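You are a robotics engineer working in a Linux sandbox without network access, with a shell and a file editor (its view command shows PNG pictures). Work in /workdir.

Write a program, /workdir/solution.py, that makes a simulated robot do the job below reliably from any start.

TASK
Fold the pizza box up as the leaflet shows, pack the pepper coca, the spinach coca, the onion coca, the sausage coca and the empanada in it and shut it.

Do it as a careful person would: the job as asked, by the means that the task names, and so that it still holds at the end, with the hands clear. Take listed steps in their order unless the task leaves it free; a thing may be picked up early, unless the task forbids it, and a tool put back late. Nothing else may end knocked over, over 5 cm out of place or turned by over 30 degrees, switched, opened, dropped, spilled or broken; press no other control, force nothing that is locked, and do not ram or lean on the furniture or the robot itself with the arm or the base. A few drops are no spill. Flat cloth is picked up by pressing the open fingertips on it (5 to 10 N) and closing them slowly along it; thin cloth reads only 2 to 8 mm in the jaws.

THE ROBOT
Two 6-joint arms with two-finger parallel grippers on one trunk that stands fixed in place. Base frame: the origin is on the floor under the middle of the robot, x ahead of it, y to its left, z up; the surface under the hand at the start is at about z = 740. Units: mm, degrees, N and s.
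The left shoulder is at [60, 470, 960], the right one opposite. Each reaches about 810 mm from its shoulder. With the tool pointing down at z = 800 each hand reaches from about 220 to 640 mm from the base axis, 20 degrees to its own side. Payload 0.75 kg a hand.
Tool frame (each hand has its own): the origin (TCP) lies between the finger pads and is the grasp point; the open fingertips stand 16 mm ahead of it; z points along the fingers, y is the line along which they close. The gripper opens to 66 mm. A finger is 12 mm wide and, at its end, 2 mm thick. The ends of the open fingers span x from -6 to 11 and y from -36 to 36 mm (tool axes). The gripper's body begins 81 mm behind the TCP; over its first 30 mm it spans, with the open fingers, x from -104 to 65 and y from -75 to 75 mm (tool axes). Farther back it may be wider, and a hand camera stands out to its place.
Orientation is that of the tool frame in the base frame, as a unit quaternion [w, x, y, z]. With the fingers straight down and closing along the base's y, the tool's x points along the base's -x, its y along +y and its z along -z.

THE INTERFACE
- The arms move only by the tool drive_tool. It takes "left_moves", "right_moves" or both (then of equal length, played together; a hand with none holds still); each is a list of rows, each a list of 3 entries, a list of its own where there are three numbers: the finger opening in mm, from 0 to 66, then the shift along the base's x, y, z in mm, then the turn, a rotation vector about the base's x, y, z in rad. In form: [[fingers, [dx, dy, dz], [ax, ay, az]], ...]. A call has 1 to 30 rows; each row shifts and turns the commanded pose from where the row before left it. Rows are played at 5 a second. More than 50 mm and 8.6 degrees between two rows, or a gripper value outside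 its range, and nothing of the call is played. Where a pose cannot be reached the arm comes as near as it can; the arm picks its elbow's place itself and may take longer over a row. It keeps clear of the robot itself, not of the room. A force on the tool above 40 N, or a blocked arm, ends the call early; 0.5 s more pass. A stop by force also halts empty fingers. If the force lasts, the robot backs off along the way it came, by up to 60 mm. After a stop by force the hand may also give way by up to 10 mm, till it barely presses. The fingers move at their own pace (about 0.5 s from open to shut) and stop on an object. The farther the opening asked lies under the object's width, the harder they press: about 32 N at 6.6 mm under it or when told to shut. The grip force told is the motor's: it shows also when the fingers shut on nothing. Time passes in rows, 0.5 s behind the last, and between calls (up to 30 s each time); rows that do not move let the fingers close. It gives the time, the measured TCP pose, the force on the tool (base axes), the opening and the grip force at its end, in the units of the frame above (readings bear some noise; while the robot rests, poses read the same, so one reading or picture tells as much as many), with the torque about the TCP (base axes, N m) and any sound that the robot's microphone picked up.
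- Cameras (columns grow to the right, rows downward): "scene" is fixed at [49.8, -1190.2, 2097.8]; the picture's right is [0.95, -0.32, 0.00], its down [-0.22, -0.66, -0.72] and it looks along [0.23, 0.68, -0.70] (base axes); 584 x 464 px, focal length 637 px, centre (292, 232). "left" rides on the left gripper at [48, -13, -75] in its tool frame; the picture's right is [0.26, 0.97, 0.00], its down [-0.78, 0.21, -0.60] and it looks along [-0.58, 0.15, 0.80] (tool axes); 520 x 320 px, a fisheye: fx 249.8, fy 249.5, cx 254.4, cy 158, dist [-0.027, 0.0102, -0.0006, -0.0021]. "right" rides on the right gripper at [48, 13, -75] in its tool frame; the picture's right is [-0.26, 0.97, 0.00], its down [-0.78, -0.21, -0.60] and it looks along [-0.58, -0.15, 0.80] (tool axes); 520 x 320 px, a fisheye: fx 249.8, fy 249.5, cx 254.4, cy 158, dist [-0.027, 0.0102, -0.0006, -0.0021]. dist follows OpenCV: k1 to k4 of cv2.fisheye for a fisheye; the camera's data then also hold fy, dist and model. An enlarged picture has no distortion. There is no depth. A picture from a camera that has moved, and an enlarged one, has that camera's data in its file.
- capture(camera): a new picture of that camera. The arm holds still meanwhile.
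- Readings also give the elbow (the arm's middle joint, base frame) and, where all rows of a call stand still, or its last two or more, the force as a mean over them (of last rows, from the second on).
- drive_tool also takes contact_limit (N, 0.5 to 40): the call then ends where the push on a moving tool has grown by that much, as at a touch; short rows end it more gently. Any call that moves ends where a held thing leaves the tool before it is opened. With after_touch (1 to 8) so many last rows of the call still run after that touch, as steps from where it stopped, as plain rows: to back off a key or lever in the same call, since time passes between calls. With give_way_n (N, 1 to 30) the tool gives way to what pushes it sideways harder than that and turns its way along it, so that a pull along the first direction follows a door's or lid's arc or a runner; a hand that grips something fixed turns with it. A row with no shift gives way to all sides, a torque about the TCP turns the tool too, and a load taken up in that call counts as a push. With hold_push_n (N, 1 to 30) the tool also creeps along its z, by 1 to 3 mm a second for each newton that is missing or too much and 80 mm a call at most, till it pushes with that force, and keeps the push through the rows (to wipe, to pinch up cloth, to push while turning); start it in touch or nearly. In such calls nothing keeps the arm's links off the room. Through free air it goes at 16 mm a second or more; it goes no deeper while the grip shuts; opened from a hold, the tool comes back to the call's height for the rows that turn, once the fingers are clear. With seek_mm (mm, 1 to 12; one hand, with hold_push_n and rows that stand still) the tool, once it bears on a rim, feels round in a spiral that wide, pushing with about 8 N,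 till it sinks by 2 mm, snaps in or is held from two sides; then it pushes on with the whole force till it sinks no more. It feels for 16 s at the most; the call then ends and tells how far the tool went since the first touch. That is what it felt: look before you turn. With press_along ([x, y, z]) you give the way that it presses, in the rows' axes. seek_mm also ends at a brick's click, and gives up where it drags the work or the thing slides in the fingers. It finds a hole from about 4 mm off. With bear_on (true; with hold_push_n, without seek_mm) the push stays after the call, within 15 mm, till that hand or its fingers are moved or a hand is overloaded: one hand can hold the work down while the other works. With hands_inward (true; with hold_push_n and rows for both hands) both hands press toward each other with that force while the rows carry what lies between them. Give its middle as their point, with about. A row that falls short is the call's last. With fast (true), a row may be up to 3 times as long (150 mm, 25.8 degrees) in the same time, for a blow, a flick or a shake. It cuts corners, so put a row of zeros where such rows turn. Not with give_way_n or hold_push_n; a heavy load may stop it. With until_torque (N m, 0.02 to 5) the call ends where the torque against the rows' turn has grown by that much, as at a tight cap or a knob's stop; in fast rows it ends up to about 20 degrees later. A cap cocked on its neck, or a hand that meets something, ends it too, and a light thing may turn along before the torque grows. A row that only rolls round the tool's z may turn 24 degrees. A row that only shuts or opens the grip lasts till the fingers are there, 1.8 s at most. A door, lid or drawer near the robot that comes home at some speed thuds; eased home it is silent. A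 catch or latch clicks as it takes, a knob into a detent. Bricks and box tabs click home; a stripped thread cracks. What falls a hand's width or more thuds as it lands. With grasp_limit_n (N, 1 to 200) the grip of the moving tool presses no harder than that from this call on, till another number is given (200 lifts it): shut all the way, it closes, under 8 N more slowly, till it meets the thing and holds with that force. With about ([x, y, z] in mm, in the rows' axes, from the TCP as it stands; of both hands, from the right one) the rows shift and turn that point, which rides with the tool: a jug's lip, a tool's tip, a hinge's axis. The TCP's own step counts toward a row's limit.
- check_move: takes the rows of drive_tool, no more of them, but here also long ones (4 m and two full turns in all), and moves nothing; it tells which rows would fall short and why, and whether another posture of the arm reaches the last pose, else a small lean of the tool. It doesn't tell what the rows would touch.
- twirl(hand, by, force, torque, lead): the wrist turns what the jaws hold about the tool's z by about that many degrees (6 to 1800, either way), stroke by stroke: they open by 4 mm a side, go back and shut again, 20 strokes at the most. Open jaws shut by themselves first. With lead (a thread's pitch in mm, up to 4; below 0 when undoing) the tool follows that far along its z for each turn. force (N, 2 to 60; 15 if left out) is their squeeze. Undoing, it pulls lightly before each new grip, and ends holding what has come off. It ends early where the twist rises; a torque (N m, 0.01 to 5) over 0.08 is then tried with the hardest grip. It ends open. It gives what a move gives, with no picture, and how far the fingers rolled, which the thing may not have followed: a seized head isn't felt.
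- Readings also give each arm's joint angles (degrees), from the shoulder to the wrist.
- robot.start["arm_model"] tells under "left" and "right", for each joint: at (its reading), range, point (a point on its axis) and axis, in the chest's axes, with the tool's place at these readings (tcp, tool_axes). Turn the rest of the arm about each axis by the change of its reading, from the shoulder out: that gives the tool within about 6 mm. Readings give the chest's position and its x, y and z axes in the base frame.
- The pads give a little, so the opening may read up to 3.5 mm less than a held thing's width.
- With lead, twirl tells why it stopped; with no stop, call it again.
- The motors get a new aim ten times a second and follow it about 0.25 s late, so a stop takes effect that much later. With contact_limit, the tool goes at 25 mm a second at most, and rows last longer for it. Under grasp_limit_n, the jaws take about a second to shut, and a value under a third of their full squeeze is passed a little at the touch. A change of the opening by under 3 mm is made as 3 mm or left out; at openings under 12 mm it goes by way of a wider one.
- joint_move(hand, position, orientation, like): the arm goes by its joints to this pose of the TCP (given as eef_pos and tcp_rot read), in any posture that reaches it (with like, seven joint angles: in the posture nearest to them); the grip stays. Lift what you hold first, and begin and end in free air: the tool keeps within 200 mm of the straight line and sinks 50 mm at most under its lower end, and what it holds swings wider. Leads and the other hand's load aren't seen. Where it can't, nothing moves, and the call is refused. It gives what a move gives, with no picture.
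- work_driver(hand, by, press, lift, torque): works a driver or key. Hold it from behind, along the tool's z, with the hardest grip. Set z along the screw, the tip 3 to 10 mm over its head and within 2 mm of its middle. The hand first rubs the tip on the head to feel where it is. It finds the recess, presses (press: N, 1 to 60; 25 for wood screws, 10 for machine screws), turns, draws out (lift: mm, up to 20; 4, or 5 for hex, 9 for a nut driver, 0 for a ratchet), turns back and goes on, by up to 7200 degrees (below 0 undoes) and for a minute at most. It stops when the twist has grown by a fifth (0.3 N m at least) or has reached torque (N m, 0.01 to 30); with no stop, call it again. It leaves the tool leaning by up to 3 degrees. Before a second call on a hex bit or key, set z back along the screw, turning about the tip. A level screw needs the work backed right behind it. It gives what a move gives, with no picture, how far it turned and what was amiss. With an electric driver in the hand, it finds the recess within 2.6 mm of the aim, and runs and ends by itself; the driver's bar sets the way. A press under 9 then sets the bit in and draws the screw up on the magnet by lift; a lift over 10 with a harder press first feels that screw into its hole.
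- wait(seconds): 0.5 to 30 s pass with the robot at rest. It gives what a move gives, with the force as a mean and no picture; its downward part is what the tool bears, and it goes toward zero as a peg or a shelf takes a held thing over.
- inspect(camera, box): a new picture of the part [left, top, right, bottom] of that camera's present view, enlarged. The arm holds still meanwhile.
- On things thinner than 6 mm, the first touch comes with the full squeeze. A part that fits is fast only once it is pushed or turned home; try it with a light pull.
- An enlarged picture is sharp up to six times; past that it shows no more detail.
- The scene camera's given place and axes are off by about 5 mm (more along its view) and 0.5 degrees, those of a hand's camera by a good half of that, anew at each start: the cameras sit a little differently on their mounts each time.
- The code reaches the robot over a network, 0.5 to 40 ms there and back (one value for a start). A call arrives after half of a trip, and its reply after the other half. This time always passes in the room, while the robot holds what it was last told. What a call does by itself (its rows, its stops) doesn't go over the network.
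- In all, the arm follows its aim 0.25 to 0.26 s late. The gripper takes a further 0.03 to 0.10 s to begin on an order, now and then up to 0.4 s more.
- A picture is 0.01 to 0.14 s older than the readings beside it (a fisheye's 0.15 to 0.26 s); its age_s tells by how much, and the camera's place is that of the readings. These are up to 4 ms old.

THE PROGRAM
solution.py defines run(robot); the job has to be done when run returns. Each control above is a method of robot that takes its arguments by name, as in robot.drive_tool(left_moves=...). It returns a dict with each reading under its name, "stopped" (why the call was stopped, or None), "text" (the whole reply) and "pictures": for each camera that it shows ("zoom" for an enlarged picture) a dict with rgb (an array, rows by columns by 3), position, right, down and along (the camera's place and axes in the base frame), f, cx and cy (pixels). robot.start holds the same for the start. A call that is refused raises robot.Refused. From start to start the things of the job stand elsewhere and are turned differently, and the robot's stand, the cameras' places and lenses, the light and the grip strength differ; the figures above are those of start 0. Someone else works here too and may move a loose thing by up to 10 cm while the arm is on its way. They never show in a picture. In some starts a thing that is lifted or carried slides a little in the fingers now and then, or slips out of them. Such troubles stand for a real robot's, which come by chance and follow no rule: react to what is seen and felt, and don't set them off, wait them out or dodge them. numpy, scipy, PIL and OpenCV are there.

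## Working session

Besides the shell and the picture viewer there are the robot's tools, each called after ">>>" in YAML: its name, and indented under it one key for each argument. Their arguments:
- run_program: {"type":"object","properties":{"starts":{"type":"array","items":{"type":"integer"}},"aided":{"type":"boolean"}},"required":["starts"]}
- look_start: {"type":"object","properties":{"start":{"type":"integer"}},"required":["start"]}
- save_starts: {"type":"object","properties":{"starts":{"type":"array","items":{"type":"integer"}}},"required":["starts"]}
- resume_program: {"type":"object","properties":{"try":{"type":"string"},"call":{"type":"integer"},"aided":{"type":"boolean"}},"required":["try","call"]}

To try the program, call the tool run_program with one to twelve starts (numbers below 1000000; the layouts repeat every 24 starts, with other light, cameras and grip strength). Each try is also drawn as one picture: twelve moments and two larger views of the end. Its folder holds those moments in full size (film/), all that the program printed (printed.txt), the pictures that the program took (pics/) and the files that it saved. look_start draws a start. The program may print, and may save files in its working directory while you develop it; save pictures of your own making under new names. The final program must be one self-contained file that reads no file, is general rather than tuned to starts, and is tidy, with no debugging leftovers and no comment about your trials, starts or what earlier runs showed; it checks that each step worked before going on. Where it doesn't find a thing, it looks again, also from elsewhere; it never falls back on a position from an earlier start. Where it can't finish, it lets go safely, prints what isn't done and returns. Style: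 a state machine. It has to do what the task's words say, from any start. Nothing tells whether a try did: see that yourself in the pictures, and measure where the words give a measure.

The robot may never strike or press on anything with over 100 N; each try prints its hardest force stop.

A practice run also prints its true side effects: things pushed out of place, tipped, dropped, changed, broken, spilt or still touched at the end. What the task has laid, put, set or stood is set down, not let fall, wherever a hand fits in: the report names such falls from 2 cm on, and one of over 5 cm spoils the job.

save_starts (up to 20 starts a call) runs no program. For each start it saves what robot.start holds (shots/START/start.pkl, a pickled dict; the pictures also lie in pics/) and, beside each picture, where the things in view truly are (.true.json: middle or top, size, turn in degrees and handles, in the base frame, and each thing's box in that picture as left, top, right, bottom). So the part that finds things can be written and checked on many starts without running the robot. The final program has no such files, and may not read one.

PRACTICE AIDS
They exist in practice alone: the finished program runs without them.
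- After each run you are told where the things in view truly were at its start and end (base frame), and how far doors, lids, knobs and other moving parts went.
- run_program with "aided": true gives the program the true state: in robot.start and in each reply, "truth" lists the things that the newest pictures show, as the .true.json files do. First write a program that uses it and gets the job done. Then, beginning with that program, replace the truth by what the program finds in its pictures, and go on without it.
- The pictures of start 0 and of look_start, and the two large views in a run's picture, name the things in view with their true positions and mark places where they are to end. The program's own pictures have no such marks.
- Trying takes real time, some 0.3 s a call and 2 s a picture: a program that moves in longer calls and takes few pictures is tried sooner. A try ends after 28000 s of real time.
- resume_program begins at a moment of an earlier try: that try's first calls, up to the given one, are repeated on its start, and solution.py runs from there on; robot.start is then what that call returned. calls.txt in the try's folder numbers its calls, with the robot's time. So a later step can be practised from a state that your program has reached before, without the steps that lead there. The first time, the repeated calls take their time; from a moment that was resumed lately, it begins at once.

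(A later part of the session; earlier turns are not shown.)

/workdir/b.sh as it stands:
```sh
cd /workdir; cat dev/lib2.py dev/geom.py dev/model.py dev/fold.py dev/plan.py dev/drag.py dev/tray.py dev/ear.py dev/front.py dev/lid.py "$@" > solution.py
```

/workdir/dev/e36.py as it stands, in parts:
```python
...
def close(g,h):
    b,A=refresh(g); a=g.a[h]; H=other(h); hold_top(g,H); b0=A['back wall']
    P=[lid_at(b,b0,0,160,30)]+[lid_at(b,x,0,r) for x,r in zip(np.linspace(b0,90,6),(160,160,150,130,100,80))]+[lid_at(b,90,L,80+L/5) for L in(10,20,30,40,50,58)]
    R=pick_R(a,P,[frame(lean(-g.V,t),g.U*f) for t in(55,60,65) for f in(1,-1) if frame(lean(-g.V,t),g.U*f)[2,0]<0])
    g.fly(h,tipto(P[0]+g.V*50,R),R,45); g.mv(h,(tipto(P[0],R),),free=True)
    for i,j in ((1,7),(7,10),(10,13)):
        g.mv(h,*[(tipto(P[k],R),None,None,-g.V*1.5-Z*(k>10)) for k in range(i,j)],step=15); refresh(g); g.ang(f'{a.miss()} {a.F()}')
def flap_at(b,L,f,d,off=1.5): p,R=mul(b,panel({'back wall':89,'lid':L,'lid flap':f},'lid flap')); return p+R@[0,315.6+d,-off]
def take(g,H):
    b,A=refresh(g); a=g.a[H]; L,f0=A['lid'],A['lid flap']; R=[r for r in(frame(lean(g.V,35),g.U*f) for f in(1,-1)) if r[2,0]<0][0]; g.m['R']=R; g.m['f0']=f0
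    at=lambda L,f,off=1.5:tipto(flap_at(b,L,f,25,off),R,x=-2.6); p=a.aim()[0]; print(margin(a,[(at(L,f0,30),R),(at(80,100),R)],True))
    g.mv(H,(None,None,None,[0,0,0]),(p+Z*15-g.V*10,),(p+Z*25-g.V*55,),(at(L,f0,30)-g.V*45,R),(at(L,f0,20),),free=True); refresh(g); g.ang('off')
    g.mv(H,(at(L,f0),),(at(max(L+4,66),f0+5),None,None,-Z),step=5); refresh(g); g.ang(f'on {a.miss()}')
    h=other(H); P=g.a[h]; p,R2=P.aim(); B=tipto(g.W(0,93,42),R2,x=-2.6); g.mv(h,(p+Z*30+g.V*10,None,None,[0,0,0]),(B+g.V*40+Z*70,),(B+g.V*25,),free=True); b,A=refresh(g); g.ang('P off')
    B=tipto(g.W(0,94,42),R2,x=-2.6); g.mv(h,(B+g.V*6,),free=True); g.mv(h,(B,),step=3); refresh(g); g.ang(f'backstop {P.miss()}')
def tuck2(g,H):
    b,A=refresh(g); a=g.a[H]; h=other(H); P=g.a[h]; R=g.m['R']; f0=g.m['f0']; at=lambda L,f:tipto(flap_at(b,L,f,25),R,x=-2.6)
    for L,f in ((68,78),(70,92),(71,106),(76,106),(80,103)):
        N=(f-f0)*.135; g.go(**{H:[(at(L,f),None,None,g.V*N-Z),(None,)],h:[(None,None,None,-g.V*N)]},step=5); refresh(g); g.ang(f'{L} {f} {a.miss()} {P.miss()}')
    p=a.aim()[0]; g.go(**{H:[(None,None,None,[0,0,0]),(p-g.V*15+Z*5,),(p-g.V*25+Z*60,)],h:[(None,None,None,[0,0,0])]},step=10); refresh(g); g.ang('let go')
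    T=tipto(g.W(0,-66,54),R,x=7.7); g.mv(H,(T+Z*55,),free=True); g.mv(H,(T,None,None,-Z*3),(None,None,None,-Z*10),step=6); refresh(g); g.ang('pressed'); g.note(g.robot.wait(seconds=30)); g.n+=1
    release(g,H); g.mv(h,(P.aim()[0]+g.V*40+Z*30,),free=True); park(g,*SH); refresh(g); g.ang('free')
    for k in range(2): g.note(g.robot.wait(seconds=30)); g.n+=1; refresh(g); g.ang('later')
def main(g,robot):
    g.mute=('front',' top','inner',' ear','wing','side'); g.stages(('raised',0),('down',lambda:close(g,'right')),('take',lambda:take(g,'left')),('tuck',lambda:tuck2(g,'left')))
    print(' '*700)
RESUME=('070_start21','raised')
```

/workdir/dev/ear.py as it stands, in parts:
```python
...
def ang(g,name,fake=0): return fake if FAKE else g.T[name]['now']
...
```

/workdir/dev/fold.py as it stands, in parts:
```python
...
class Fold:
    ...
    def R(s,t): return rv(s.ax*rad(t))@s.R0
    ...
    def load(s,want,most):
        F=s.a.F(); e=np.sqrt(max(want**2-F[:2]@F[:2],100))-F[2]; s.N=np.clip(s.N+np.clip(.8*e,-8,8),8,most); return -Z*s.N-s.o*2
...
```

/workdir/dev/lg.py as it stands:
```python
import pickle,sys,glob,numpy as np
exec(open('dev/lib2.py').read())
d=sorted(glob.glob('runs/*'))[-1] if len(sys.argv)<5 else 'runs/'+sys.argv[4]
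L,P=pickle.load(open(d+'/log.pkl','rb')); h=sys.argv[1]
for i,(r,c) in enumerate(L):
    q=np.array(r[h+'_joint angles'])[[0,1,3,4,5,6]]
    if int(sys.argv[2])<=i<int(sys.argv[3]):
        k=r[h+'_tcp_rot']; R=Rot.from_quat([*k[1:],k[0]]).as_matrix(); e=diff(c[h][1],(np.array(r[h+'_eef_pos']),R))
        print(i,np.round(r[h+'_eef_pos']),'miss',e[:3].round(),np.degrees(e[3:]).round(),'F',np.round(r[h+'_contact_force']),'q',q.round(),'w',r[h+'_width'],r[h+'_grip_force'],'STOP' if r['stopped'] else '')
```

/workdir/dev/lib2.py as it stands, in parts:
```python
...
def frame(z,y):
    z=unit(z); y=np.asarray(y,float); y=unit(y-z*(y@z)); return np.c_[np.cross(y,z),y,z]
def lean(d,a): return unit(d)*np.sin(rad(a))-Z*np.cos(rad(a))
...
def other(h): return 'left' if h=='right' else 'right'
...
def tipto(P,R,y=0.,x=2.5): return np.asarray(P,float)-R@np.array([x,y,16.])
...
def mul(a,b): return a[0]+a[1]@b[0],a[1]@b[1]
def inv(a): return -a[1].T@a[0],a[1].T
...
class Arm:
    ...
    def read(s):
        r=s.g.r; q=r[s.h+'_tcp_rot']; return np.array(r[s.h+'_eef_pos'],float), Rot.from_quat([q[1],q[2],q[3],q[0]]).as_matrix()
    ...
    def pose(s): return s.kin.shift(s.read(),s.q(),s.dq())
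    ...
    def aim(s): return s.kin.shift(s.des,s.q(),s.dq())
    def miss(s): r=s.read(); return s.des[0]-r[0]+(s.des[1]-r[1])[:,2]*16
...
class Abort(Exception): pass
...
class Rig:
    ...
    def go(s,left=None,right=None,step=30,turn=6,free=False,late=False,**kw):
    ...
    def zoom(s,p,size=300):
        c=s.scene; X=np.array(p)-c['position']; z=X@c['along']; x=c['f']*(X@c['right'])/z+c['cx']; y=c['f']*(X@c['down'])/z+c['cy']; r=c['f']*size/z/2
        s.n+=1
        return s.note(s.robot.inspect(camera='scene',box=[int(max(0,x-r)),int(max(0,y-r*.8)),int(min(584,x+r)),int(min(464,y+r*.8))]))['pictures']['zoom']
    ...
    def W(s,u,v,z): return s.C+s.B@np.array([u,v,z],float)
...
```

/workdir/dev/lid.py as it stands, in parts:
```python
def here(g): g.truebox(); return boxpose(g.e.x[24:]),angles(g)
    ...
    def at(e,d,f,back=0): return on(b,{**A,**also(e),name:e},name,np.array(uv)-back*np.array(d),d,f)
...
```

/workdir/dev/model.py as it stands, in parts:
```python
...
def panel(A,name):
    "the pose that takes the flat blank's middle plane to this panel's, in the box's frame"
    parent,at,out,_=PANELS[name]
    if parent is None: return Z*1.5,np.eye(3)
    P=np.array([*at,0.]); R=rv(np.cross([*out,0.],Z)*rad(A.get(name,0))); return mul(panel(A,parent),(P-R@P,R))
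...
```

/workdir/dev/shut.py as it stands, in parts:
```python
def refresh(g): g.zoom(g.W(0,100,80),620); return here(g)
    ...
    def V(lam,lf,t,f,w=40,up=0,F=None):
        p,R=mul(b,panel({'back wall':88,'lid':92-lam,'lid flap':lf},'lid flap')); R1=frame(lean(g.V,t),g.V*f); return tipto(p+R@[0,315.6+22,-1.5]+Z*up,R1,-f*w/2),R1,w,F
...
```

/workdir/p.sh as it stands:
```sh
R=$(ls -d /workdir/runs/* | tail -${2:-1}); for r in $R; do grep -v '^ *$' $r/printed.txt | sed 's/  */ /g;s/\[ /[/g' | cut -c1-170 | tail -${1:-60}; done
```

>>> resume_program:
  try: "070_start21"
  call: 648
  aided: true

```text
start 21: the program ran to its end; ended at 1359 s after 47 calls; force stops 0; side effects: none; picture: runs/076_start21/film.png
truly, at the start (base frame, mm): pizza box middle [376.0, 18.0, 741.0], turned 171.0 degrees; pepper coca middle [400.0, 286.0, 760.0], turned -65.0 degrees; pizza box inside top [376.0, 17.0, 743.0], turned 171.0 degrees; spinach coca middle [473.0, 328.0, 760.0], turned -66.0 degrees; onion coca middle [547.0, 371.0, 760.0], turned -56.0 degrees; sausage coca middle [445.0, -457.0, 760.0], turned 99.0 degrees; empanada middle [361.0, -470.0, 760.0], turned 102.0 degrees; pizza box back wall middle [359.0, -98.0, 741.0], turned to -0.0 degrees (shut 90.0, open 0.0); pizza box lid middle [342.0, -208.0, 741.0], turned to 0.0 degrees (shut 90.0, open 0.0); pizza box right back ear middle [233.0, -78.0, 741.0], turned to 0.0 degrees (shut 90.0, open 0.0); pizza box right lid wing middle [226.0, -194.0, 741.0], turned to 0.0 degrees (shut 90.0, open 0.0); pizza box right front ear middle [268.0, 153.0, 741.0], turned to -0.0 degrees (shut 90.0, open 0.0); pizza box left back ear middle [485.0, -116.0, 741.0], turned to 0.0 degrees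 (shut 90.0, open 0.0); pizza box left lid wing middle [458.0, -229.0, 741.0], turned to 0.0 degrees (shut 90.0, open 0.0); pizza box front wall middle [394.0, 134.0, 741.0], turned to -0.0 degrees (shut 90.0, open 0.0); pizza box wall top middle [398.0, 163.0, 741.0], turned to -0.0 degrees (shut 90.0, open 0.0)
truly, at the end (base frame, mm): pizza box middle [367.0, 122.0, 741.0], turned -178.0 degrees; pepper coca middle [393.0, 313.0, 760.0], turned -80.0 degrees; pizza box inside top [367.0, 120.0, 743.0], turned -178.0 degrees; spinach coca middle [473.0, 357.0, 760.0], turned -76.0 degrees; onion coca middle [553.0, 388.0, 760.0], turned -67.0 degrees; sausage coca middle [445.0, -457.0, 760.0], turned 99.0 degrees; empanada middle [361.0, -470.0, 760.0], turned 102.0 degrees; pizza box wall top middle [365.0, 211.0, 793.0], turned to 83.4 degrees (shut 90.0, open 0.0); serving board middle [403.0, -463.0, 745.0], turned 99.0 degrees; pizza box front wall middle [365.0, 214.0, 767.0], turned to 89.5 degrees (shut 90.0, open 0.0); pizza box inner wall middle [365.0, 207.0, 768.0], turned to 95.8 degrees (shut 90.0, open 0.0); serving board middle [474.0, 363.0, 745.0], turned -71.0 degrees; pizza box right side middle [267.0, 119.0, 767.0], turned to 91.4 degrees (shut 90.0, open 0.0); pizza box left side middle [469.0, 125.0, 767.0], turned to 89.7 degrees (shut 90.0, open 0.0); pizza box lid flap middle [371.0, -1.0, 964.0], turned to 59.0 degrees (shut 90.0, open 0.0); pizza box right lid wing middle [276.0, 6.0, 871.0], turned to 96.2 degrees (shut 90.0, open 0.0)
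truly, parts that move: pizza box back wall turns from 90 (shut) to 0 (open) degrees: -0 at the start, -0 to 90.5 on the way, 48 at the end; pizza box lid turns from 90 (shut) to 0 (open) degrees: 0 at the start, 0 to 68.8 on the way, 37.2 at the end; pizza box right back ear turns from 90 (shut) to 0 (open) degrees: 0 at the start, 0 to 98.5 on the way, 98.2 at the end; pizza box right lid wing turns from 90 (shut) to 0 (open) degrees: 0 at the start, 0 to 96.3 on the way, 96.2 at the end; pizza box right front ear turns from 90 (shut) to 0 (open) degrees: -0 at the start, -0 to -0 on the way, -0 at the end; pizza box left back ear turns from 90 (shut) to 0 (open) degrees: 0 at the start, 0 to 90 on the way, 86.7 at the end; pizza box left lid wing turns from 90 (shut) to 0 (open) degrees: 0 at the start, 0 to 98.5 on the way, 98.5 at the end; pizza box front wall turns from 90 (shut) to 0 (open) degrees: -0 at the start, -0 to 90.5 on the way, 89.5 at the end
686 pressed box 368 122 741 -178  BW=48 L=37
691 free box 367 122 741 -178  LF=59
693 later box 367 122 741 -178  LF=59
695 later box 367 122 741 -178  LF=59
695 == tuck box 367 122 741 -178  LF=59
```

```bash
cd /workdir; sh p.sh 40
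```

```text
pick 0 3.2 roll5
pick 0 1.1 roll5
656 [-1.2 -1.7 6. ] [-4.3 -6. 0.8] box 373 71 742 -179 BW=80 L=23 LF=58
658 [-2. 0.6 7.1] [-4.2 -6.5 2. ] box 373 71 743 -179 1 BW=90 L=34 LF=58
660 [-3.8 2.2 8.7] [-3.8 -5.7 2.9] box 373 71 741 -179 BW=90 L=65 LF=58
660 == down box 373 71 741 -179 BW=90 L=65 LF=58
(np.float64(2.5524416142416184), 'sing')
663 off box 373 73 741 -179 BW=90 L=65 LF=58
665 on [-1.4 0.2 -1.6] box 372 72 741 -179 BW=90 L=69 LF=59
667 P off box 372 72 741 -179 BW=90 L=69 LF=59
670 backstop [-1.4 1.4 -0.4] box 372 72 741 -179 BW=90 L=69 LF=60
670 == take box 372 72 741 -179 BW=90 L=69 LF=60
673 68 78 [-0.2 3.2 -3.9] [-1.8 0.1 -1.2] box 371 74 741 -178 BW=90 L=67 LF=84
675 70 92 [7.3 13.2 -5.1] [10.7 -11.8 -2.6] box 368 116 741 -179 BW=52 L=37
677 71 106 [10.3 18.2 -6.4] [13.3 -15.7 -3.9] box 368 121 741 -178 BW=52 L=37
679 76 106 [10.3 18.7 -7.3] [13.1 -16. -4.1] box 368 121 741 -178 BW=52 L=37
681 80 103 [9.8 17.6 -6.1] [13. -16.1 -4.3] box 368 121 741 -178 BW=51 L=37
683 let go box 368 121 741 -178 BW=48 L=37
686 pressed box 368 122 741 -178 BW=48 L=37
691 free box 367 122 741 -178 LF=59
693 later box 367 122 741 -178 LF=59
695 later box 367 122 741 -178 LF=59
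695 == tuck box 367 122 741 -178 LF=59
```

```bash
cd /workdir; P=runs/076_start21/pics; ls $P/*.png | head -12; python3 - <<'E'
import cv2,glob
f=sorted(glob.glob('/workdir/runs/076_start21/pics/*zoom.png'))[6:12]
ims=[cv2.resize(cv2.imread(x)[60:360,100:480],None,fx=1.2,fy=1.2) for x in f]
import numpy as np
cv2.imwrite('/workdir/view/m.png',np.vstack([np.hstack(ims[:3]),np.hstack(ims[3:])]))
E
python3 dev/lg.py left 0 40 | tail -32 | head -14
```

```text
runs/076_start21/pics/724_zoom.png
runs/076_start21/pics/725_zoom.png
runs/076_start21/pics/732_zoom.png
runs/076_start21/pics/734_zoom.png
runs/076_start21/pics/736_zoom.png
runs/076_start21/pics/737_zoom.png
runs/076_start21/pics/739_zoom.png
runs/076_start21/pics/741_zoom.png
runs/076_start21/pics/743_zoom.png
runs/076_start21/pics/746_zoom.png
runs/076_start21/pics/747_zoom.png
runs/076_start21/pics/749_zoom.png
0 [374. 173. 881.] miss [ 3. -1.  5.] [-1.  3. -2.] F [1. 1. 3.] q [  27.   14.  123.   74.   39. -118.] w 45.1 0.0 
1 [377. 173. 824.] miss [ 2. -1. -1.] [-0. -0.  0.] F [-1.  2.  2.] q [  27.   23.  124.   86.   37. -134.] w 45.1 0.1 
2 [381. 171. 818.] miss [-2.  2. -3.] [ 0.  0. -0.] F [-3.  2. 18.] q [  27.   25.  123.   88.   37. -136.] w 45.3 0.5 
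3 [381. 170. 818.] miss [-2.  2. -3.] [ 0.  0. -0.] F [-4.  2. 19.] q [  27.   25.  123.   88.   37. -136.] w 45.3 0.9 
4 [382. 170. 818.] miss [-3.  2. -3.] [ 0.  0. -0.] F [-3.  2. 19.] q [  27.   25.  123.   88.   37. -136.] w 45.3 1.3 
5 [382. 170. 818.] miss [-3.  2. -3.] [ 0.  0. -0.] F [-3.  2. 20.] q [  27.   25.  123.   88.   37. -136.] w 45.3 0.6 
6 [382. 170. 818.] miss [-3.  2. -3.] [ 0.  0. -0.] F [-3.  3. 20.] q [  27.   25.  123.   88.   37. -136.] w 45.3 0.8 
7 [382. 170. 818.] miss [-3.  2. -3.] [ 0.  0. -0.] F [-4.  3. 20.] q [  27.   25.  123.   88.   37. -136.] w 45.3 1.0 
8 [379. 180. 884.] miss [-3. -0.  3.] [0. 0. 0.] F [-4.  3.  1.] q [ 28.  14. 116.  51.  42. -96.] w 45.1 0.2 
9 [378. 172. 859.] miss [-1.  0. -2.] [-0.  0. -0.] F [0. 1. 2.] q [  30.   17.  117.   55.   38. -100.] w 45.1 0.2 
10 [378. 172. 858.] miss [-1.  0. -1.] [-0.  0. -0.] F [0. 0. 2.] q [  30.   17.  117.   55.   38. -100.] w 44.9 0.0 
11 [378. 172. 858.] miss [-1. -0. -1.] [-0.  0. -0.] F [0. 0. 2.] q [  30.   17.  117.   55.   38. -100.] w 44.9 0.0 
12 [378. 173. 858.] miss [-1. -0. -0.] [-0.  0. -0.] F [1. 0. 2.] q [  30.   17.  117.   55.   38. -100.] w 44.9 0.0 
13 [376. 165. 859.] miss [-0.  3. -4.] [ 1. -0. -1.] F [-3.  6.  2.] q [  30.   18.  117.   57.   38. -100.] w 45.1 0.0 
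```

View /workdir/view/m.png

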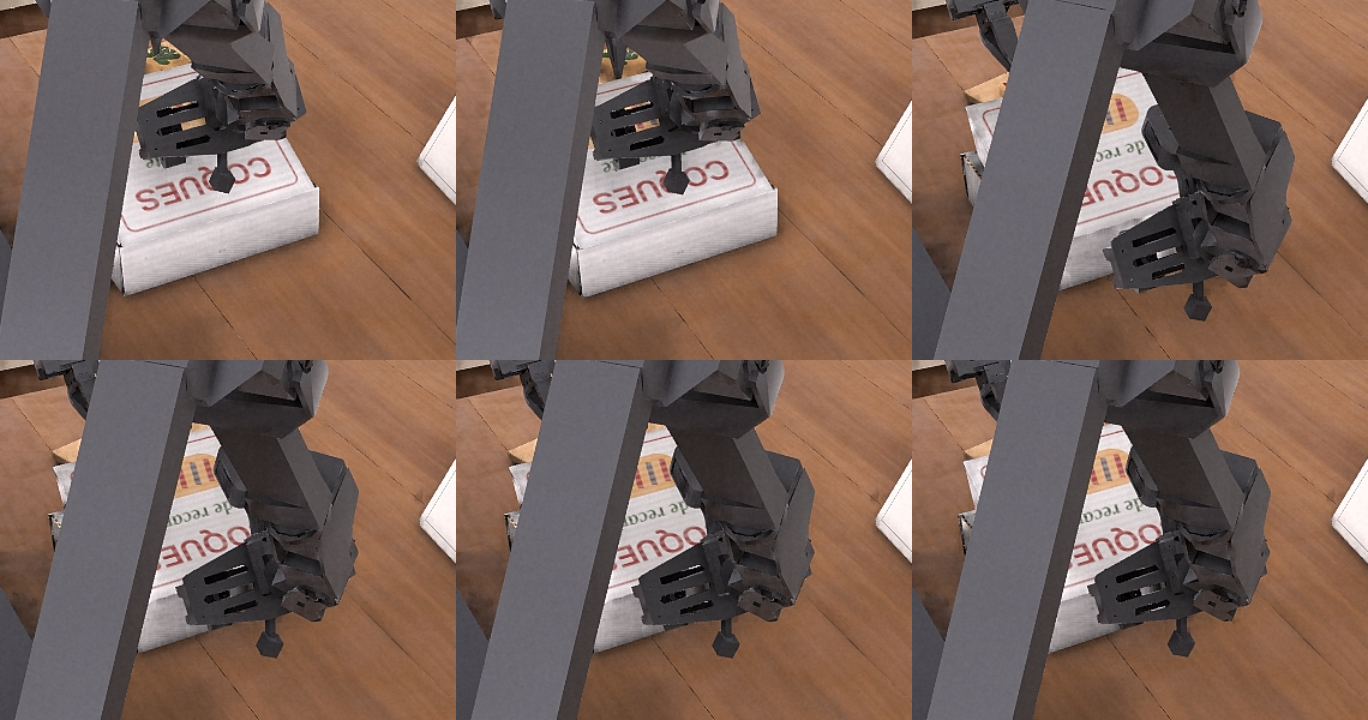

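```bash
cd /workdir; python3 - <<'E'
s=open('dev/e36.py').read()
s=s[:s.index('def tuck2')]+'''def rel(g,H):
    b,A=here(g); p,R=g.a[H].pose(); T=inv(mul(b,panel(A,'lid flap'))); return T[1]@(p+R@[-2.6,0,16])+T[0]-[0,315.6,0]
def tuck2(g,H):
    b,A=refresh(g); a=g.a[H]; h=other(H); P=g.a[h]; R=g.m['R']; f0=g.m['f0']; at=lambda L,f:tipto(flap_at(b,L,f,25,4),R,x=-2.6)
    for L,f in ((70,66),(70,72),(71,78),(71,84),(72,90),(72,95),(72,100),(72,104),(75,104),(78,104),(80,103)):
        N=(f-f0)*.11; g.go(**{H:[(at(L,f),None,None,g.V*N-Z*2)],h:[(None,None,None,-g.V*N)]},step=5); g.ang(f'{L} {f} {a.miss()} {P.miss()} {rel(g,H)}')
        if ang(g,'lid')<55: raise Abort()
'''+s[s.index("    p=a.aim()[0]; g.go(**{H:[(None,None,None,[0,0,0]),(p-g.V*15"):]
s=s.replace("('raised',0),('down',lambda:close(g,'right')),('take',lambda:take(g,'left')),","('take',0),").replace("RESUME=('070_start21','raised')","RESUME=('076_start21','take')")
open('dev/e37.py','w').write(s)
E
sh b.sh dev/shut.py dev/e37.py
```

```text
(no output)
```

>>> resume_program:
  try: "076_start21"
  call: 670
  aided: true

```text
start 21: the program ran to its end; ended at 1251 s after 6 calls; force stops 0; side effects: coca box lid is still touched; picture: runs/077_start21/film.png
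truly, at the start (base frame, mm): pizza box middle [376.0, 18.0, 741.0], turned 171.0 degrees; pepper coca middle [400.0, 286.0, 760.0], turned -65.0 degrees; pizza box inside top [376.0, 17.0, 743.0], turned 171.0 degrees; spinach coca middle [473.0, 328.0, 760.0], turned -66.0 degrees; onion coca middle [547.0, 371.0, 760.0], turned -56.0 degrees; sausage coca middle [445.0, -457.0, 760.0], turned 99.0 degrees; empanada middle [361.0, -470.0, 760.0], turned 102.0 degrees; pizza box back wall middle [359.0, -98.0, 741.0], turned to -0.0 degrees (shut 90.0, open 0.0); pizza box lid middle [342.0, -208.0, 741.0], turned to 0.0 degrees (shut 90.0, open 0.0); pizza box right back ear middle [233.0, -78.0, 741.0], turned to 0.0 degrees (shut 90.0, open 0.0); pizza box right lid wing middle [226.0, -194.0, 741.0], turned to 0.0 degrees (shut 90.0, open 0.0); pizza box right front ear middle [268.0, 153.0, 741.0], turned to -0.0 degrees (shut 90.0, open 0.0); pizza box left back ear middle [485.0, -116.0, 741.0], turned to 0.0 degrees (shut 90.0, open 0.0); pizza box left lid wing middle [458.0, -229.0, 741.0], turned to 0.0 degrees (shut 90.0, open 0.0); pizza box front wall middle [394.0, 134.0, 741.0], turned to -0.0 degrees (shut 90.0, open 0.0); pizza box wall top middle [398.0, 163.0, 741.0], turned to -0.0 degrees (shut 90.0, open 0.0)
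truly, at the end (base frame, mm): pizza box middle [369.0, 113.0, 742.0], turned -179.0 degrees; pepper coca middle [393.0, 313.0, 760.0], turned -80.0 degrees; pizza box inside top [369.0, 112.0, 743.0], turned -179.0 degrees; spinach coca middle [473.0, 357.0, 760.0], turned -76.0 degrees; onion coca middle [553.0, 388.0, 760.0], turned -67.0 degrees; sausage coca middle [445.0, -457.0, 760.0], turned 99.0 degrees; empanada middle [361.0, -470.0, 760.0], turned 102.0 degrees; pizza box back wall middle [372.0, 6.0, 762.0], turned to 52.8 degrees (shut 90.0, open 0.0); pizza box wall top middle [367.0, 202.0, 793.0], turned to 83.3 degrees (shut 90.0, open 0.0); pizza box lid middle [372.0, -8.0, 869.0], turned to 37.7 degrees (shut 90.0, open 0.0); pizza box inner wall middle [367.0, 198.0, 768.0], turned to 95.9 degrees (shut 90.0, open 0.0); pizza box front wall middle [367.0, 205.0, 767.0], turned to 89.5 degrees (shut 90.0, open 0.0); pizza box right back ear middle [299.0, 28.0, 766.0], turned to 98.3 degrees (shut 90.0, open 0.0); pizza box left back ear middle [444.0, 26.0, 767.0], turned to 87.1 degrees (shut 90.0, open 0.0); pizza box right lid wing middle [277.0, 9.0, 872.0], turned to 96.3 degrees (shut 90.0, open 0.0); pizza box right side middle [268.0, 111.0, 767.0], turned to 91.5 degrees (shut 90.0, open 0.0)
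truly, parts that move: pizza box back wall turns from 90 (shut) to 0 (open) degrees: -0 at the start, -0 to 90.5 on the way, 52.8 at the end; pizza box lid turns from 90 (shut) to 0 (open) degrees: 0 at the start, 0 to 69.7 on the way, 37.7 at the end; pizza box right back ear turns from 90 (shut) to 0 (open) degrees: 0 at the start, 0 to 98.5 on the way, 98.3 at the end; pizza box right lid wing turns from 90 (shut) to 0 (open) degrees: 0 at the start, 0 to 96.3 on the way, 96.3 at the end; pizza box right front ear turns from 90 (shut) to 0 (open) degrees: -0 at the start, -0 to -0 on the way, -0 at the end; pizza box left back ear turns from 90 (shut) to 0 (open) degrees: 0 at the start, 0 to 90 on the way, 87.1 at the end; pizza box left lid wing turns from 90 (shut) to 0 (open) degrees: 0 at the start, 0 to 98.5 on the way, 98.5 at the end; pizza box front wall turns from 90 (shut) to 0 (open) degrees: -0 at the start, -0 to 90.5 on the way, 89.5 at the end
672 70 66 [ 0.8  1.2 -0.5] [-3.  -0.4 -1.7] [-1.7 18.9 -1.2] box 371 74 741 -178  BW=90 L=69 LF=62
673 70 72 [ 1.2  1.  -1.1] [-3.  -0.8 -1.8] [-1.3 19.4 -0.9] box 371 74 741 -178  BW=90 L=69 LF=68
674 71 78 [ 0.7  2.6 -1.9] [-1.  -1.3 -1.2] [-1.7 20.1 -0.6] box 371 74 741 -178  BW=90 L=70 LF=80
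675 71 84 [ 1.4  2.9 -2. ] [-1.5 -2.1 -1.8] [-0.9 19.7 -0.1] box 371 75 741 -178  BW=90 L=70 LF=89
676 72 90 [ 6.5 10.3 -3.4] [ 7.6 -9.1 -2.2] [  4.5 149.9 125.4] box 369 113 742 -179  BW=54 L=38
```

```bash
cd /workdir; sh p.sh 40
```

```text
672 70 66 [0.8 1.2 -0.5] [-3. -0.4 -1.7] [-1.7 18.9 -1.2] box 371 74 741 -178 BW=90 L=69 LF=62
673 70 72 [1.2 1. -1.1] [-3. -0.8 -1.8] [-1.3 19.4 -0.9] box 371 74 741 -178 BW=90 L=69 LF=68
674 71 78 [0.7 2.6 -1.9] [-1. -1.3 -1.2] [-1.7 20.1 -0.6] box 371 74 741 -178 BW=90 L=70 LF=80
675 71 84 [1.4 2.9 -2. ] [-1.5 -2.1 -1.8] [-0.9 19.7 -0.1] box 371 75 741 -178 BW=90 L=70 LF=89
676 72 90 [6.5 10.3 -3.4] [7.6 -9.1 -2.2] [4.5 149.9 125.4] box 369 113 742 -179 BW=54 L=38
```

```bash
cd /workdir; python3 - <<'E'
s=open('dev/e37.py').read()
s=s.replace("frame(lean(g.V,35),g.U*f)","frame(lean(g.V,55),g.U*f)").replace("flap_at(b,L,f,25,off)","flap_at(b,L,f,21,off+2)").replace("flap_at(b,L,f,25,4)","flap_at(b,L,f,21,2)").replace("N=(f-f0)*.11","N=(f-f0)*.08")
s=s.replace("('take',0),","('down',0),('take',lambda:take(g,'left')),").replace("RESUME=('076_start21','take')","RESUME=('076_start21','down')")
open('dev/e38.py','w').write(s)
E
sh b.sh dev/shut.py dev/e38.py
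```

```text
(no output)
```

>>> resume_program:
  try: "076_start21"
  call: 660
  aided: true

```text
start 21: the program ran to its end; ended at 1256 s after 22 calls; force stops 1, the hardest at 40 N; side effects: coca box back is still touched; coca box flap is still touched; picture: runs/078_start21/film.png
truly, at the start (base frame, mm): pizza box middle [376.0, 18.0, 741.0], turned 171.0 degrees; pepper coca middle [400.0, 286.0, 760.0], turned -65.0 degrees; pizza box inside top [376.0, 17.0, 743.0], turned 171.0 degrees; spinach coca middle [473.0, 328.0, 760.0], turned -66.0 degrees; onion coca middle [547.0, 371.0, 760.0], turned -56.0 degrees; sausage coca middle [445.0, -457.0, 760.0], turned 99.0 degrees; empanada middle [361.0, -470.0, 760.0], turned 102.0 degrees; pizza box back wall middle [359.0, -98.0, 741.0], turned to -0.0 degrees (shut 90.0, open 0.0); pizza box lid middle [342.0, -208.0, 741.0], turned to 0.0 degrees (shut 90.0, open 0.0); pizza box right back ear middle [233.0, -78.0, 741.0], turned to 0.0 degrees (shut 90.0, open 0.0); pizza box right lid wing middle [226.0, -194.0, 741.0], turned to 0.0 degrees (shut 90.0, open 0.0); pizza box right front ear middle [268.0, 153.0, 741.0], turned to -0.0 degrees (shut 90.0, open 0.0); pizza box left back ear middle [485.0, -116.0, 741.0], turned to 0.0 degrees (shut 90.0, open 0.0); pizza box left lid wing middle [458.0, -229.0, 741.0], turned to 0.0 degrees (shut 90.0, open 0.0); pizza box front wall middle [394.0, 134.0, 741.0], turned to -0.0 degrees (shut 90.0, open 0.0); pizza box wall top middle [398.0, 163.0, 741.0], turned to -0.0 degrees (shut 90.0, open 0.0)
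truly, at the end (base frame, mm): pizza box middle [376.0, 70.0, 741.0], turned -179.0 degrees; pepper coca middle [393.0, 313.0, 760.0], turned -80.0 degrees; pizza box inside top [376.0, 68.0, 743.0], turned -179.0 degrees; spinach coca middle [473.0, 357.0, 760.0], turned -76.0 degrees; onion coca middle [553.0, 388.0, 760.0], turned -67.0 degrees; sausage coca middle [445.0, -457.0, 760.0], turned 99.0 degrees; empanada middle [361.0, -470.0, 760.0], turned 102.0 degrees; pizza box back wall middle [377.0, -23.0, 767.0], turned to 86.5 degrees (shut 90.0, open 0.0); pizza box wall top middle [375.0, 159.0, 793.0], turned to 83.3 degrees (shut 90.0, open 0.0); pizza box inner wall middle [375.0, 155.0, 768.0], turned to 95.9 degrees (shut 90.0, open 0.0); pizza box front wall middle [375.0, 162.0, 767.0], turned to 89.5 degrees (shut 90.0, open 0.0); pizza box left back ear middle [450.0, -17.0, 767.0], turned to 89.4 degrees (shut 90.0, open 0.0); pizza box right back ear middle [305.0, -19.0, 766.0], turned to 89.5 degrees (shut 90.0, open 0.0); pizza box lid middle [376.0, 60.0, 811.0], turned to 81.0 degrees (shut 90.0, open 0.0); pizza box right lid wing middle [281.0, 66.0, 793.0], turned to 96.1 degrees (shut 90.0, open 0.0); pizza box left lid wing middle [470.0, 69.0, 793.0], turned to 98.3 degrees (shut 90.0, open 0.0)
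truly, parts that move: pizza box back wall turns from 90 (shut) to 0 (open) degrees: -0 at the start, -0 to 90.5 on the way, 86.5 at the end; pizza box lid turns from 90 (shut) to 0 (open) degrees: 0 at the start, 0 to 81 on the way, 81 at the end; pizza box right back ear turns from 90 (shut) to 0 (open) degrees: 0 at the start, 0 to 98.5 on the way, 89.5 at the end; pizza box right lid wing turns from 90 (shut) to 0 (open) degrees: 0 at the start, 0 to 96.3 on the way, 96.1 at the end; pizza box right front ear turns from 90 (shut) to 0 (open) degrees: -0 at the start, -0 to -0 on the way, -0 at the end; pizza box left back ear turns from 90 (shut) to 0 (open) degrees: 0 at the start, 0 to 90 on the way, 89.4 at the end; pizza box left lid wing turns from 90 (shut) to 0 (open) degrees: 0 at the start, 0 to 98.5 on the way, 98.3 at the end; pizza box front wall turns from 90 (shut) to 0 (open) degrees: -0 at the start, -0 to 90.5 on the way, 89.5 at the end
 2.1 13.9 -1. ] box 372 72 741 -179  BW=90 L=72 LF=72
675 71 84 [ 2.3  0.5 -0.4] [-1.2  0.8  0.6] [ 2.1 13.6 -0.8] box 372 72 741 -179  BW=90 L=72 LF=78
676 72 90 [ 2.5  0.3 -1.1] [-2.   0.6  0.1] [ 2.3 10.1 -0.7] box 372 72 741 -179  BW=90 L=74 LF=84
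677 72 95 [ 1.5 -0.2 -1.1] [-2.5  0.8  0.3] [ 1.2  2.3 -0.6] box 372 72 741 -179  BW=90 L=77 LF=78
678 72 100 [ 0.2 -1.1 -1. ] [-3.9  2.1  0.2] [ 1.   2.3 -1.1] box 373 73 741 -179  BW=87 L=80 LF=75
679 72 104 [-0.  -2.2 -1.2] [-4.4  2.4  0.2] [ 0.7  2.2 -1.2] box 373 73 741 -179  BW=86 L=81 LF=74
680 75 104 [-1.4  0.5 -9.6] [-5.7  3.4  0.3] [ 0.5  2.7 -1. ] box 374 72 741 -179  BW=86 L=81 LF=74
681 78 104 [ -2.7   1.9 -18.5] [-6.3  3.9  0.3] [-0.8  2.4 -0.7] box 374 72 741 -179  BW=86 L=81 LF=74
!! 682 left row 2 (left hand): the force on the tool passed its limit a
!! 682 right row 2 (left hand): the force on the tool passed its limit a
```

```bash
cd /workdir; sh p.sh 40
```

```text
(np.float64(1.851841642513301), 'roll5')
663 off box 373 73 741 -179 BW=90 L=65 LF=58
665 on [1.3 1.1 -1.8] box 372 72 741 -179 BW=90 L=69 LF=62
667 P off box 372 72 741 -179 BW=90 L=69 LF=62
670 backstop [-1.5 1.4 -0.6] box 372 72 741 -179 BW=90 L=69 LF=62
670 == take box 372 72 741 -179 BW=90 L=69 LF=62
672 70 66 [3.2 0.2 0.5] [-1.5 1.1 -0.2] [0.4 13.8 -3.7] box 371 72 741 -178 BW=90 L=71 LF=63
673 70 72 [2.5 -0. 0.1] [-1.6 1. 0.3] [2.2 13.8 -2.8] box 372 72 741 -179 BW=90 L=71 LF=67
674 71 78 [2.3 0.6 0.4] [-1.2 0.9 0.6] [2.1 13.9 -1. ] box 372 72 741 -179 BW=90 L=72 LF=72
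675 71 84 [2.3 0.5 -0.4] [-1.2 0.8 0.6] [2.1 13.6 -0.8] box 372 72 741 -179 BW=90 L=72 LF=78
676 72 90 [2.5 0.3 -1.1] [-2. 0.6 0.1] [2.3 10.1 -0.7] box 372 72 741 -179 BW=90 L=74 LF=84
677 72 95 [1.5 -0.2 -1.1] [-2.5 0.8 0.3] [1.2 2.3 -0.6] box 372 72 741 -179 BW=90 L=77 LF=78
678 72 100 [0.2 -1.1 -1. ] [-3.9 2.1 0.2] [1. 2.3 -1.1] box 373 73 741 -179 BW=87 L=80 LF=75
679 72 104 [-0. -2.2 -1.2] [-4.4 2.4 0.2] [0.7 2.2 -1.2] box 373 73 741 -179 BW=86 L=81 LF=74
680 75 104 [-1.4 0.5 -9.6] [-5.7 3.4 0.3] [0.5 2.7 -1. ] box 374 72 741 -179 BW=86 L=81 LF=74
681 78 104 [-2.7 1.9 -18.5] [-6.3 3.9 0.3] [-0.8 2.4 -0.7] box 374 72 741 -179 BW=86 L=81 LF=74
!! 682 left row 2 (left hand): the force on the tool passed its limit a
!! 682 right row 2 (left hand): the force on the tool passed its limit a
```

```bash
cd /workdir; python3 - <<'E'
s=open('dev/e38.py').read()
s=s.replace("R=[r for r in(frame(lean(g.V,55),g.U*f) for f in(1,-1)) if r[2,0]<0][0]","R=frame(lean(g.V,12),g.V*np.sign(g.V[1]))")
s=s.replace("tipto(flap_at(b,L,f,21,off+2),R,x=-2.6)","tipto(flap_at(b,L,f,23,off),R,33)").replace("tipto(flap_at(b,L,f,21,2),R,x=-2.6)","tipto(flap_at(b,L,f,23),R,33)").replace("R@[-2.6,0,16]","R@[2.5,33,16]")
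s=s.replace("(at(L,f0,30)-g.V*45,R),(at(L,f0,20),)","(at(L,f0,30)-g.V*85+Z*20,None,66),(at(L,f0,30)+Z*20,R),(at(L,f0,20),)")
s=s.replace("T=tipto(g.W(0,-66,54),R,x=7.7)","T=tipto(g.W(0,-66,54),R,33)").replace("(p-g.V*25+Z*60,)","(p-g.V*15+Z*60,)")
open('dev/e39.py','w').write(s)
E
sh b.sh dev/shut.py dev/e39.py
```

```text
(no output)
```

>>> resume_program:
  try: "076_start21"
  call: 660
  aided: true

```text
start 21: the program ran to its end; ended at 1364 s after 36 calls; force stops 0; side effects: none; picture: runs/079_start21/film.png
truly, at the start (base frame, mm): pizza box middle [376.0, 18.0, 741.0], turned 171.0 degrees; pepper coca middle [400.0, 286.0, 760.0], turned -65.0 degrees; pizza box inside top [376.0, 17.0, 743.0], turned 171.0 degrees; spinach coca middle [473.0, 328.0, 760.0], turned -66.0 degrees; onion coca middle [547.0, 371.0, 760.0], turned -56.0 degrees; sausage coca middle [445.0, -457.0, 760.0], turned 99.0 degrees; empanada middle [361.0, -470.0, 760.0], turned 102.0 degrees; pizza box back wall middle [359.0, -98.0, 741.0], turned to -0.0 degrees (shut 90.0, open 0.0); pizza box lid middle [342.0, -208.0, 741.0], turned to 0.0 degrees (shut 90.0, open 0.0); pizza box right back ear middle [233.0, -78.0, 741.0], turned to 0.0 degrees (shut 90.0, open 0.0); pizza box right lid wing middle [226.0, -194.0, 741.0], turned to 0.0 degrees (shut 90.0, open 0.0); pizza box right front ear middle [268.0, 153.0, 741.0], turned to -0.0 degrees (shut 90.0, open 0.0); pizza box left back ear middle [485.0, -116.0, 741.0], turned to 0.0 degrees (shut 90.0, open 0.0); pizza box left lid wing middle [458.0, -229.0, 741.0], turned to 0.0 degrees (shut 90.0, open 0.0); pizza box front wall middle [394.0, 134.0, 741.0], turned to -0.0 degrees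 (shut 90.0, open 0.0); pizza box wall top middle [398.0, 163.0, 741.0], turned to -0.0 degrees (shut 90.0, open 0.0)
truly, at the end (base frame, mm): pizza box middle [368.0, 75.0, 741.0], turned -179.0 degrees; pepper coca middle [393.0, 313.0, 760.0], turned -80.0 degrees; pizza box inside top [368.0, 73.0, 743.0], turned -179.0 degrees; spinach coca middle [473.0, 357.0, 760.0], turned -76.0 degrees; onion coca middle [553.0, 388.0, 760.0], turned -67.0 degrees; sausage coca middle [445.0, -457.0, 760.0], turned 99.0 degrees; empanada middle [361.0, -470.0, 760.0], turned 102.0 degrees; serving board middle [403.0, -463.0, 745.0], turned 99.0 degrees; serving board middle [474.0, 363.0, 745.0], turned -71.0 degrees; pizza box wall top middle [367.0, 163.0, 793.0], turned to 83.3 degrees (shut 90.0, open 0.0); pizza box front wall middle [367.0, 167.0, 767.0], turned to 89.5 degrees (shut 90.0, open 0.0); pizza box inner wall middle [367.0, 160.0, 768.0], turned to 95.8 degrees (shut 90.0, open 0.0); pizza box lid flap middle [367.0, 155.0, 765.0], turned to 85.3 degrees (shut 90.0, open 0.0); pizza box lid middle [368.0, 68.0, 789.0], turned to 94.5 degrees (shut 90.0, open 0.0); pizza box right side middle [267.0, 73.0, 767.0], turned to 91.4 degrees (shut 90.0, open 0.0); pizza box right lid wing middle [273.0, 69.0, 769.0], turned to 95.9 degrees (shut 90.0, open 0.0)
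truly, parts that move: pizza box back wall turns from 90 (shut) to 0 (open) degrees: -0 at the start, -0 to 90.5 on the way, 87.7 at the end; pizza box lid turns from 90 (shut) to 0 (open) degrees: 0 at the start, 0 to 94.5 on the way, 94.5 at the end; pizza box right back ear turns from 90 (shut) to 0 (open) degrees: 0 at the start, 0 to 0 on the way, 0 at the end; pizza box right lid wing turns from 90 (shut) to 0 (open) degrees: 0 at the start, 0 to 96.3 on the way, 95.9 at the end; pizza box right front ear turns from 90 (shut) to 0 (open) degrees: -0 at the start, -0 to -0 on the way, -0 at the end; pizza box left back ear turns from 90 (shut) to 0 (open) degrees: 0 at the start, 0 to 90.1 on the way, 89.5 at the end; pizza box left lid wing turns from 90 (shut) to 0 (open) degrees: 0 at the start, 0 to 98.5 on the way, 98.5 at the end; pizza box front wall turns from 90 (shut) to 0 (open) degrees: -0 at the start, -0 to 89.5 on the way, 89.5 at the end
5 741 -179  BW=88 L=94 LF=85
692 free box 368 75 741 -179  L=94 LF=85
694 later box 368 75 741 -179  L=94 LF=85
696 later box 368 75 741 -179  L=94 LF=85
696 == tuck box 368 75 741 -179  L=94 LF=85
```

```bash
cd /workdir; sh p.sh 40
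```

```text
(np.float64(4.164265352689678), 'sing')
663 off box 373 73 741 -179 BW=90 L=65 LF=58
665 on [-0.1 -1.8 1.7] box 372 72 741 -179 BW=90 L=69 LF=58
667 P off box 372 72 741 -179 BW=90 L=70 LF=58
670 backstop [-1.4 1.3 -0.1] box 372 72 741 -179 BW=90 L=70 LF=58
670 == take box 372 72 741 -179 BW=90 L=70 LF=58
672 70 66 [-0.6 -1.7 3.5] [-1.5 1.2 0.7] [-0.3 18.7 -1.6] box 372 72 741 -179 BW=90 L=71 LF=59
673 70 72 [0.2 -1.8 4.1] [-1.7 0.7 0.8] [-0.2 18.9 -1.6] box 371 72 741 -179 BW=90 L=71 LF=67
674 71 78 [-0.2 0.3 1.5] [-1.7 0.7 0.8] [-0.5 19.2 -1.2] box 371 72 741 -179 BW=90 L=71 LF=78
675 71 84 [0.9 -1.3 2.2] [-2. 0.5 0.6] [-0.3 18.6 -0.8] box 370 73 741 -179 BW=90 L=72 LF=81
676 72 90 [1. -0.7 2.3] [-2.8 0.1 0.1] [0. 18.9 -0.6] box 370 73 741 -179 BW=90 L=73 LF=90
677 72 95 [2.1 -1. 1.7] [-3.1 -0. -0.1] [0.2 19.1 -0. ] box 369 74 741 -179 BW=90 L=73 LF=95
678 72 100 [2.2 0.2 2. ] [-1.7 0.4 0.8] [0.3 18.9 0. ] box 369 74 741 -179 BW=88 L=75 LF=101
679 72 104 [2.4 0.4 1.6] [-1.7 0.4 0.8] [-0.5 18.8 0.1] box 368 74 741 -179 BW=88 L=75 LF=107
680 75 104 [3.2 2.2 1.4] [-1.9 0.2 0.7] [0.2 19.2 -0.4] box 368 74 741 -179 BW=88 L=78 LF=111
681 78 104 [3.8 2.8 1.3] [-2.1 0.1 0.7] [-0.2 19.7 -0. ] box 367 75 741 -179 BW=87 L=82 LF=112
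682 80 103 [4.4 2.7 1.1] [-2.2 -0. 0.6] [-0.6 19.5 -0.3] box 366 75 741 -179 BW=87 L=84 LF=111
684 let go box 368 75 741 -179 BW=87 L=85 LF=92
687 pressed box 368 75 741 -179 BW=88 L=94 LF=85
692 free box 368 75 741 -179 L=94 LF=85
694 later box 368 75 741 -179 L=94 LF=85
696 later box 368 75 741 -179 L=94 LF=85
696 == tuck box 368 75 741 -179 L=94 LF=85
```

```bash
cd /workdir
cat dev/ear.py dev/front.py; python3 - <<'E'
import pickle,numpy as np,json,glob
np.set_printoptions(precision=2,suppress=True)
for s in range(0,24,3):
    r=pickle.load(open(f'/workdir/shots/{s}/start.pkl','rb')); c=r['pictures']['scene']; print(s,np.round(c['position']),np.array(c['along']),round(c['f']),r['chest position'])
E
```

```text
def turned(pose,P,ax,a): R=rv(unit(ax)*rad(a)); return P+R@(pose[0]-P),R@pose[1]
def ang(g,name,fake=0): return fake if FAKE else g.T[name]['now']
def ear_name(su,sv): return f"{'right' if su>0 else 'left'} {'back' if sv>0 else 'front'} ear"
def ear_path(g,su,sv,flip,r=43,deep=22):
    sg=rad(ang(g,ear_name(su,sv).split()[0]+' side',85)); up=g.B@[su*np.cos(sg),0,np.sin(sg)]; n=g.B@[-su*np.sin(sg),0,np.cos(sg)]; o=g.V*sv
    P0=g.W(su*101.5,sv*88.2,1.5); R=frame(-up,n*flip); T=(tipto(P0+up*(49.4-deep)+o*r,R),R)
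    return lambda e,z=0:turned((T[0]+up*z,R),P0,np.cross(o,n),e)
def ear_plan(g,h,su,sv,e0,goal):
    return max((margin(g.a[h],[ear_path(g,su,sv,f)(e) for e in np.linspace(e0,goal,7)],True),f) for f in(1,-1))
def ear(g,h,su,sv,goal=155,deep=22,hold=0):
    name=ear_name(su,sv); a=g.a[h]; g.truebox(); e0=ang(g,name); m,flip=ear_plan(g,h,su,sv,e0,goal); f=ear_path(g,su,sv,flip,43-(22-deep)/3,deep); txt=f'{name} {m[0]:.1f}{m[1]}'
    g.fly(h,*f(e0,70),30); g.mv(h,f(e0,32),free=True,step=20); g.mv(h,f(e0),step=10); g.mv(h,(None,None,0),(None,),grasp_limit_n=200)
    for e1 in (40,80,115,goal):
        if e1<=e0: continue
        g.mv(h,*[f(e) for e in np.linspace(e0,e1,6)[1:]],turn=8); e0=e1
        if not FAKE: txt+=f" |{e1} {ang(g,name):.0f} s{ang(g,name.split()[0]+' side'):.0f} w{g.r[h+'_width']:.0f} m{np.linalg.norm(a.miss()):.0f}"
    if hold: g.note(g.robot.wait(seconds=hold)); g.n+=1
    e1=.63*goal-10; g.mv(h,*[f(e) for e in np.linspace(goal,e1,8)[1:]],turn=8); g.mv(h,(None,None,22),(None,),f(e1,70),free=True); g.ang(txt)
def ears(g,h,sv,goal=155,deep=22):
    g.truebox(); work=[(*ear_path(g,su,sv,ear_plan(g,h,su,sv,0,155)[1])(e),30) for su in(1,-1) for e in(0,50,100,150)]
    hold(g,other(h),(0,-sv*140),work,20)
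    for su in (1,-1): ear(g,h,su,sv,goal,deep)
    park(g,h); release(g,other(h),100); park(g,other(h))
def side_holder(g,H,work,lift=0,v=50):
    b=boxpose(g.e.x[24:]); tree=cKDTree(np.concatenate([clouds(g.a[other(H)],[w[:3]]) for w in work])); best=[]
    for su in(1,-1):
        for flip in(1,-1):
            for ln in(0,-10,-20):
                T=mul(b,side_grip(g,su,v,flip,ln*np.sign(v))); k=margin(g.a[H],[T,(T[0]+Z*lift,T[1])]); c=tree.query(clouds(g.a[H],[(*T,0)]))[0].min()
                best.append((min(k,1)+min(c-30,30)/15+ln/60-min(ang(g,('right' if su>0 else 'left')+' side',85),90)/2,len(best),T,su,(su,flip,ln,round(k,1),round(c))))
    _,_,T,su,info=max(best); print('holder',info); return T,su
def front(g,h):
    H=other(h); g.truebox(); a=g.a[h]; e=lambda t:np.array([-np.cos(rad(t)),np.sin(rad(t))])
    def tool(vz,t,w,f,F=None,k=1):
        R=frame(lean(Y,t),Y*f); return (*mul(boxpose(g.e.x[24:]),(tipto([0,vz[0]-91.5,vz[1]],R,k*f*w/2),R)),w,F)
    def tip(fw,top,r): return [0,1.5]+51.2*e(fw)+6.5*e(fw+min(top*.6,90))+r*e(fw+top)+2*e(fw+top-90)
    def under(vz,f): return tool(vz,35,60,f,k=-1)
    def up(f): return [under([0,1.5]+r*e(th),f) for th,r in ((12,90),(25,86),(40,84),(55,84),(70,84),(85,84),(70,84),(55,84),(42,84),(45,125))]
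    def one(fw,top,f,N=0): return tool(tip(fw,top,40),36,60,f,-N*g.B@np.r_[0,e(fw+top-90)])
    def two(top,t,f,N=0,sq=0,r=40,push=2):
        I=tip(90,top,r); p,R,w,F=tool(I,t,(I[0]+1.5)/np.cos(rad(t)),f,-N*Z+g.V*push); return p,R,max(w-sq,0),F
    def ways(f): return [[one(30,0,f),one(45,0,f),one(60,0,f),one(75,3,f),one(88,8,f,2)],[one(90,25,f,3),one(90,42,f,3)],[one(90,55,f,4),two(70,33,f,3)],
        [two(85,25,f,4),two(100,15,f,4)],[two(112,8,f,4),two(124,3,f,4,1)],[two(136,0,f,3,2,42),two(148,0,f,3,2,44)],[two(158,0,f,1,3,45,0)]]
    m,f=max((margin(a,up(f)+sum(ways(f),[]),True),f) for f in(1,-1)); W=ways(f); print('roll',m)
    T,su=side_holder(g,H,[W[2][-1],W[4][-1],W[-1][-1]],45); s0=ang(g,('right' if su>0 else 'left')+' side',85)
    g.fly(h,*under((-125,70),f)[:3]); g.mv(h,under((-120,14),f),free=True); g.mv(h,under((-118,4),f),step=6)
    pinch(g,H,T); g.mv(H,(T[0]+Z*45,),step=12); g.ang(f"lifted IW z {g.T['inner wall']['centre'][2]}")
    g.mv(h,under((-93,4),f),step=8); g.mv(H,T,(None,None,None,-Z*8),(*turned(T,g.W(su*101.5,0,1.5),-su*g.V,92-s0),None,-Z*14),step=12); g.ang('under'); g.truebox()
    g.mv(h,*up(f)[:6],step=12); g.ang('raised'); g.mv(h,*up(f)[6:],step=15); g.ang('back'); g.truebox(); W=ways(f)
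    p,R=W[0][0][:2]; g.mv(h,(p-g.V*25+Z*60,R,60),(p-g.V*25,),free=True)
    for k,part in enumerate(W):
        g.mv(h,*part,step=12,late=k>1); g.ang(f"{a.miss()} w{g.r[h+'_width']:.0f} G{g.r[h+'_grip_force']:.0f} F{a.F()}")
    for push,lift in ((0,0),(0,0),(-4,0),(-4,3),(-8,3),(-8,6),(-12,6)):
        w=g.r[h+'_width']; p,R,_,_=tool((-1.5,10),0,w,f,k=-1); g.mv(h,(p,R,0,g.V*push+Z*lift),(None,),(None,),step=5); g.ang(f"sq {a.miss()} w{g.r[h+'_width']:.1f} F{a.F()}")
        if g.r[h+'_width']<10: break
    g.mv(h,(None,None,None,[0,0,0]))
    g.mv(h,(None,None,50),(None,),(None,)); g.ang('open'); g.mv(h,(a.aim()[0]+Z*80,),free=True); unpinch(g,H); park(g,*SH); g.zoom(g.W(0,-60,30),300); g.ang()
0 [   50. -1190.  2098.] [ 0.23  0.68 -0.7 ] 637 [-0.1, -0.1, 960.0]
3 [   7. -880. 1437.] [ 0.35  0.72 -0.6 ] 502 [-0.0, 0.1, 960.1]
6 [  89.  843. 1707.] [ 0.33 -0.63 -0.7 ] 552 [-0.0, -0.0, 960.1]
9 [-267. -902. 2244.] [ 0.33  0.53 -0.78] 637 [0.0, 0.0, 960.0]
12 [ 218.  681. 1430.] [ 0.23 -0.76 -0.61] 479 [0.1, 0.0, 960.1]
15 [  34. -652. 1752.] [ 0.35  0.47 -0.81] 492 [0.1, 0.0, 960.1]
18 [  24. 1547. 1810.] [ 0.22 -0.8  -0.56] 637 [0.1, 0.1, 960.1]
21 [  22. -803. 1371.] [ 0.36  0.7  -0.62] 637 [-0.1, 0.1, 960.0]
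```

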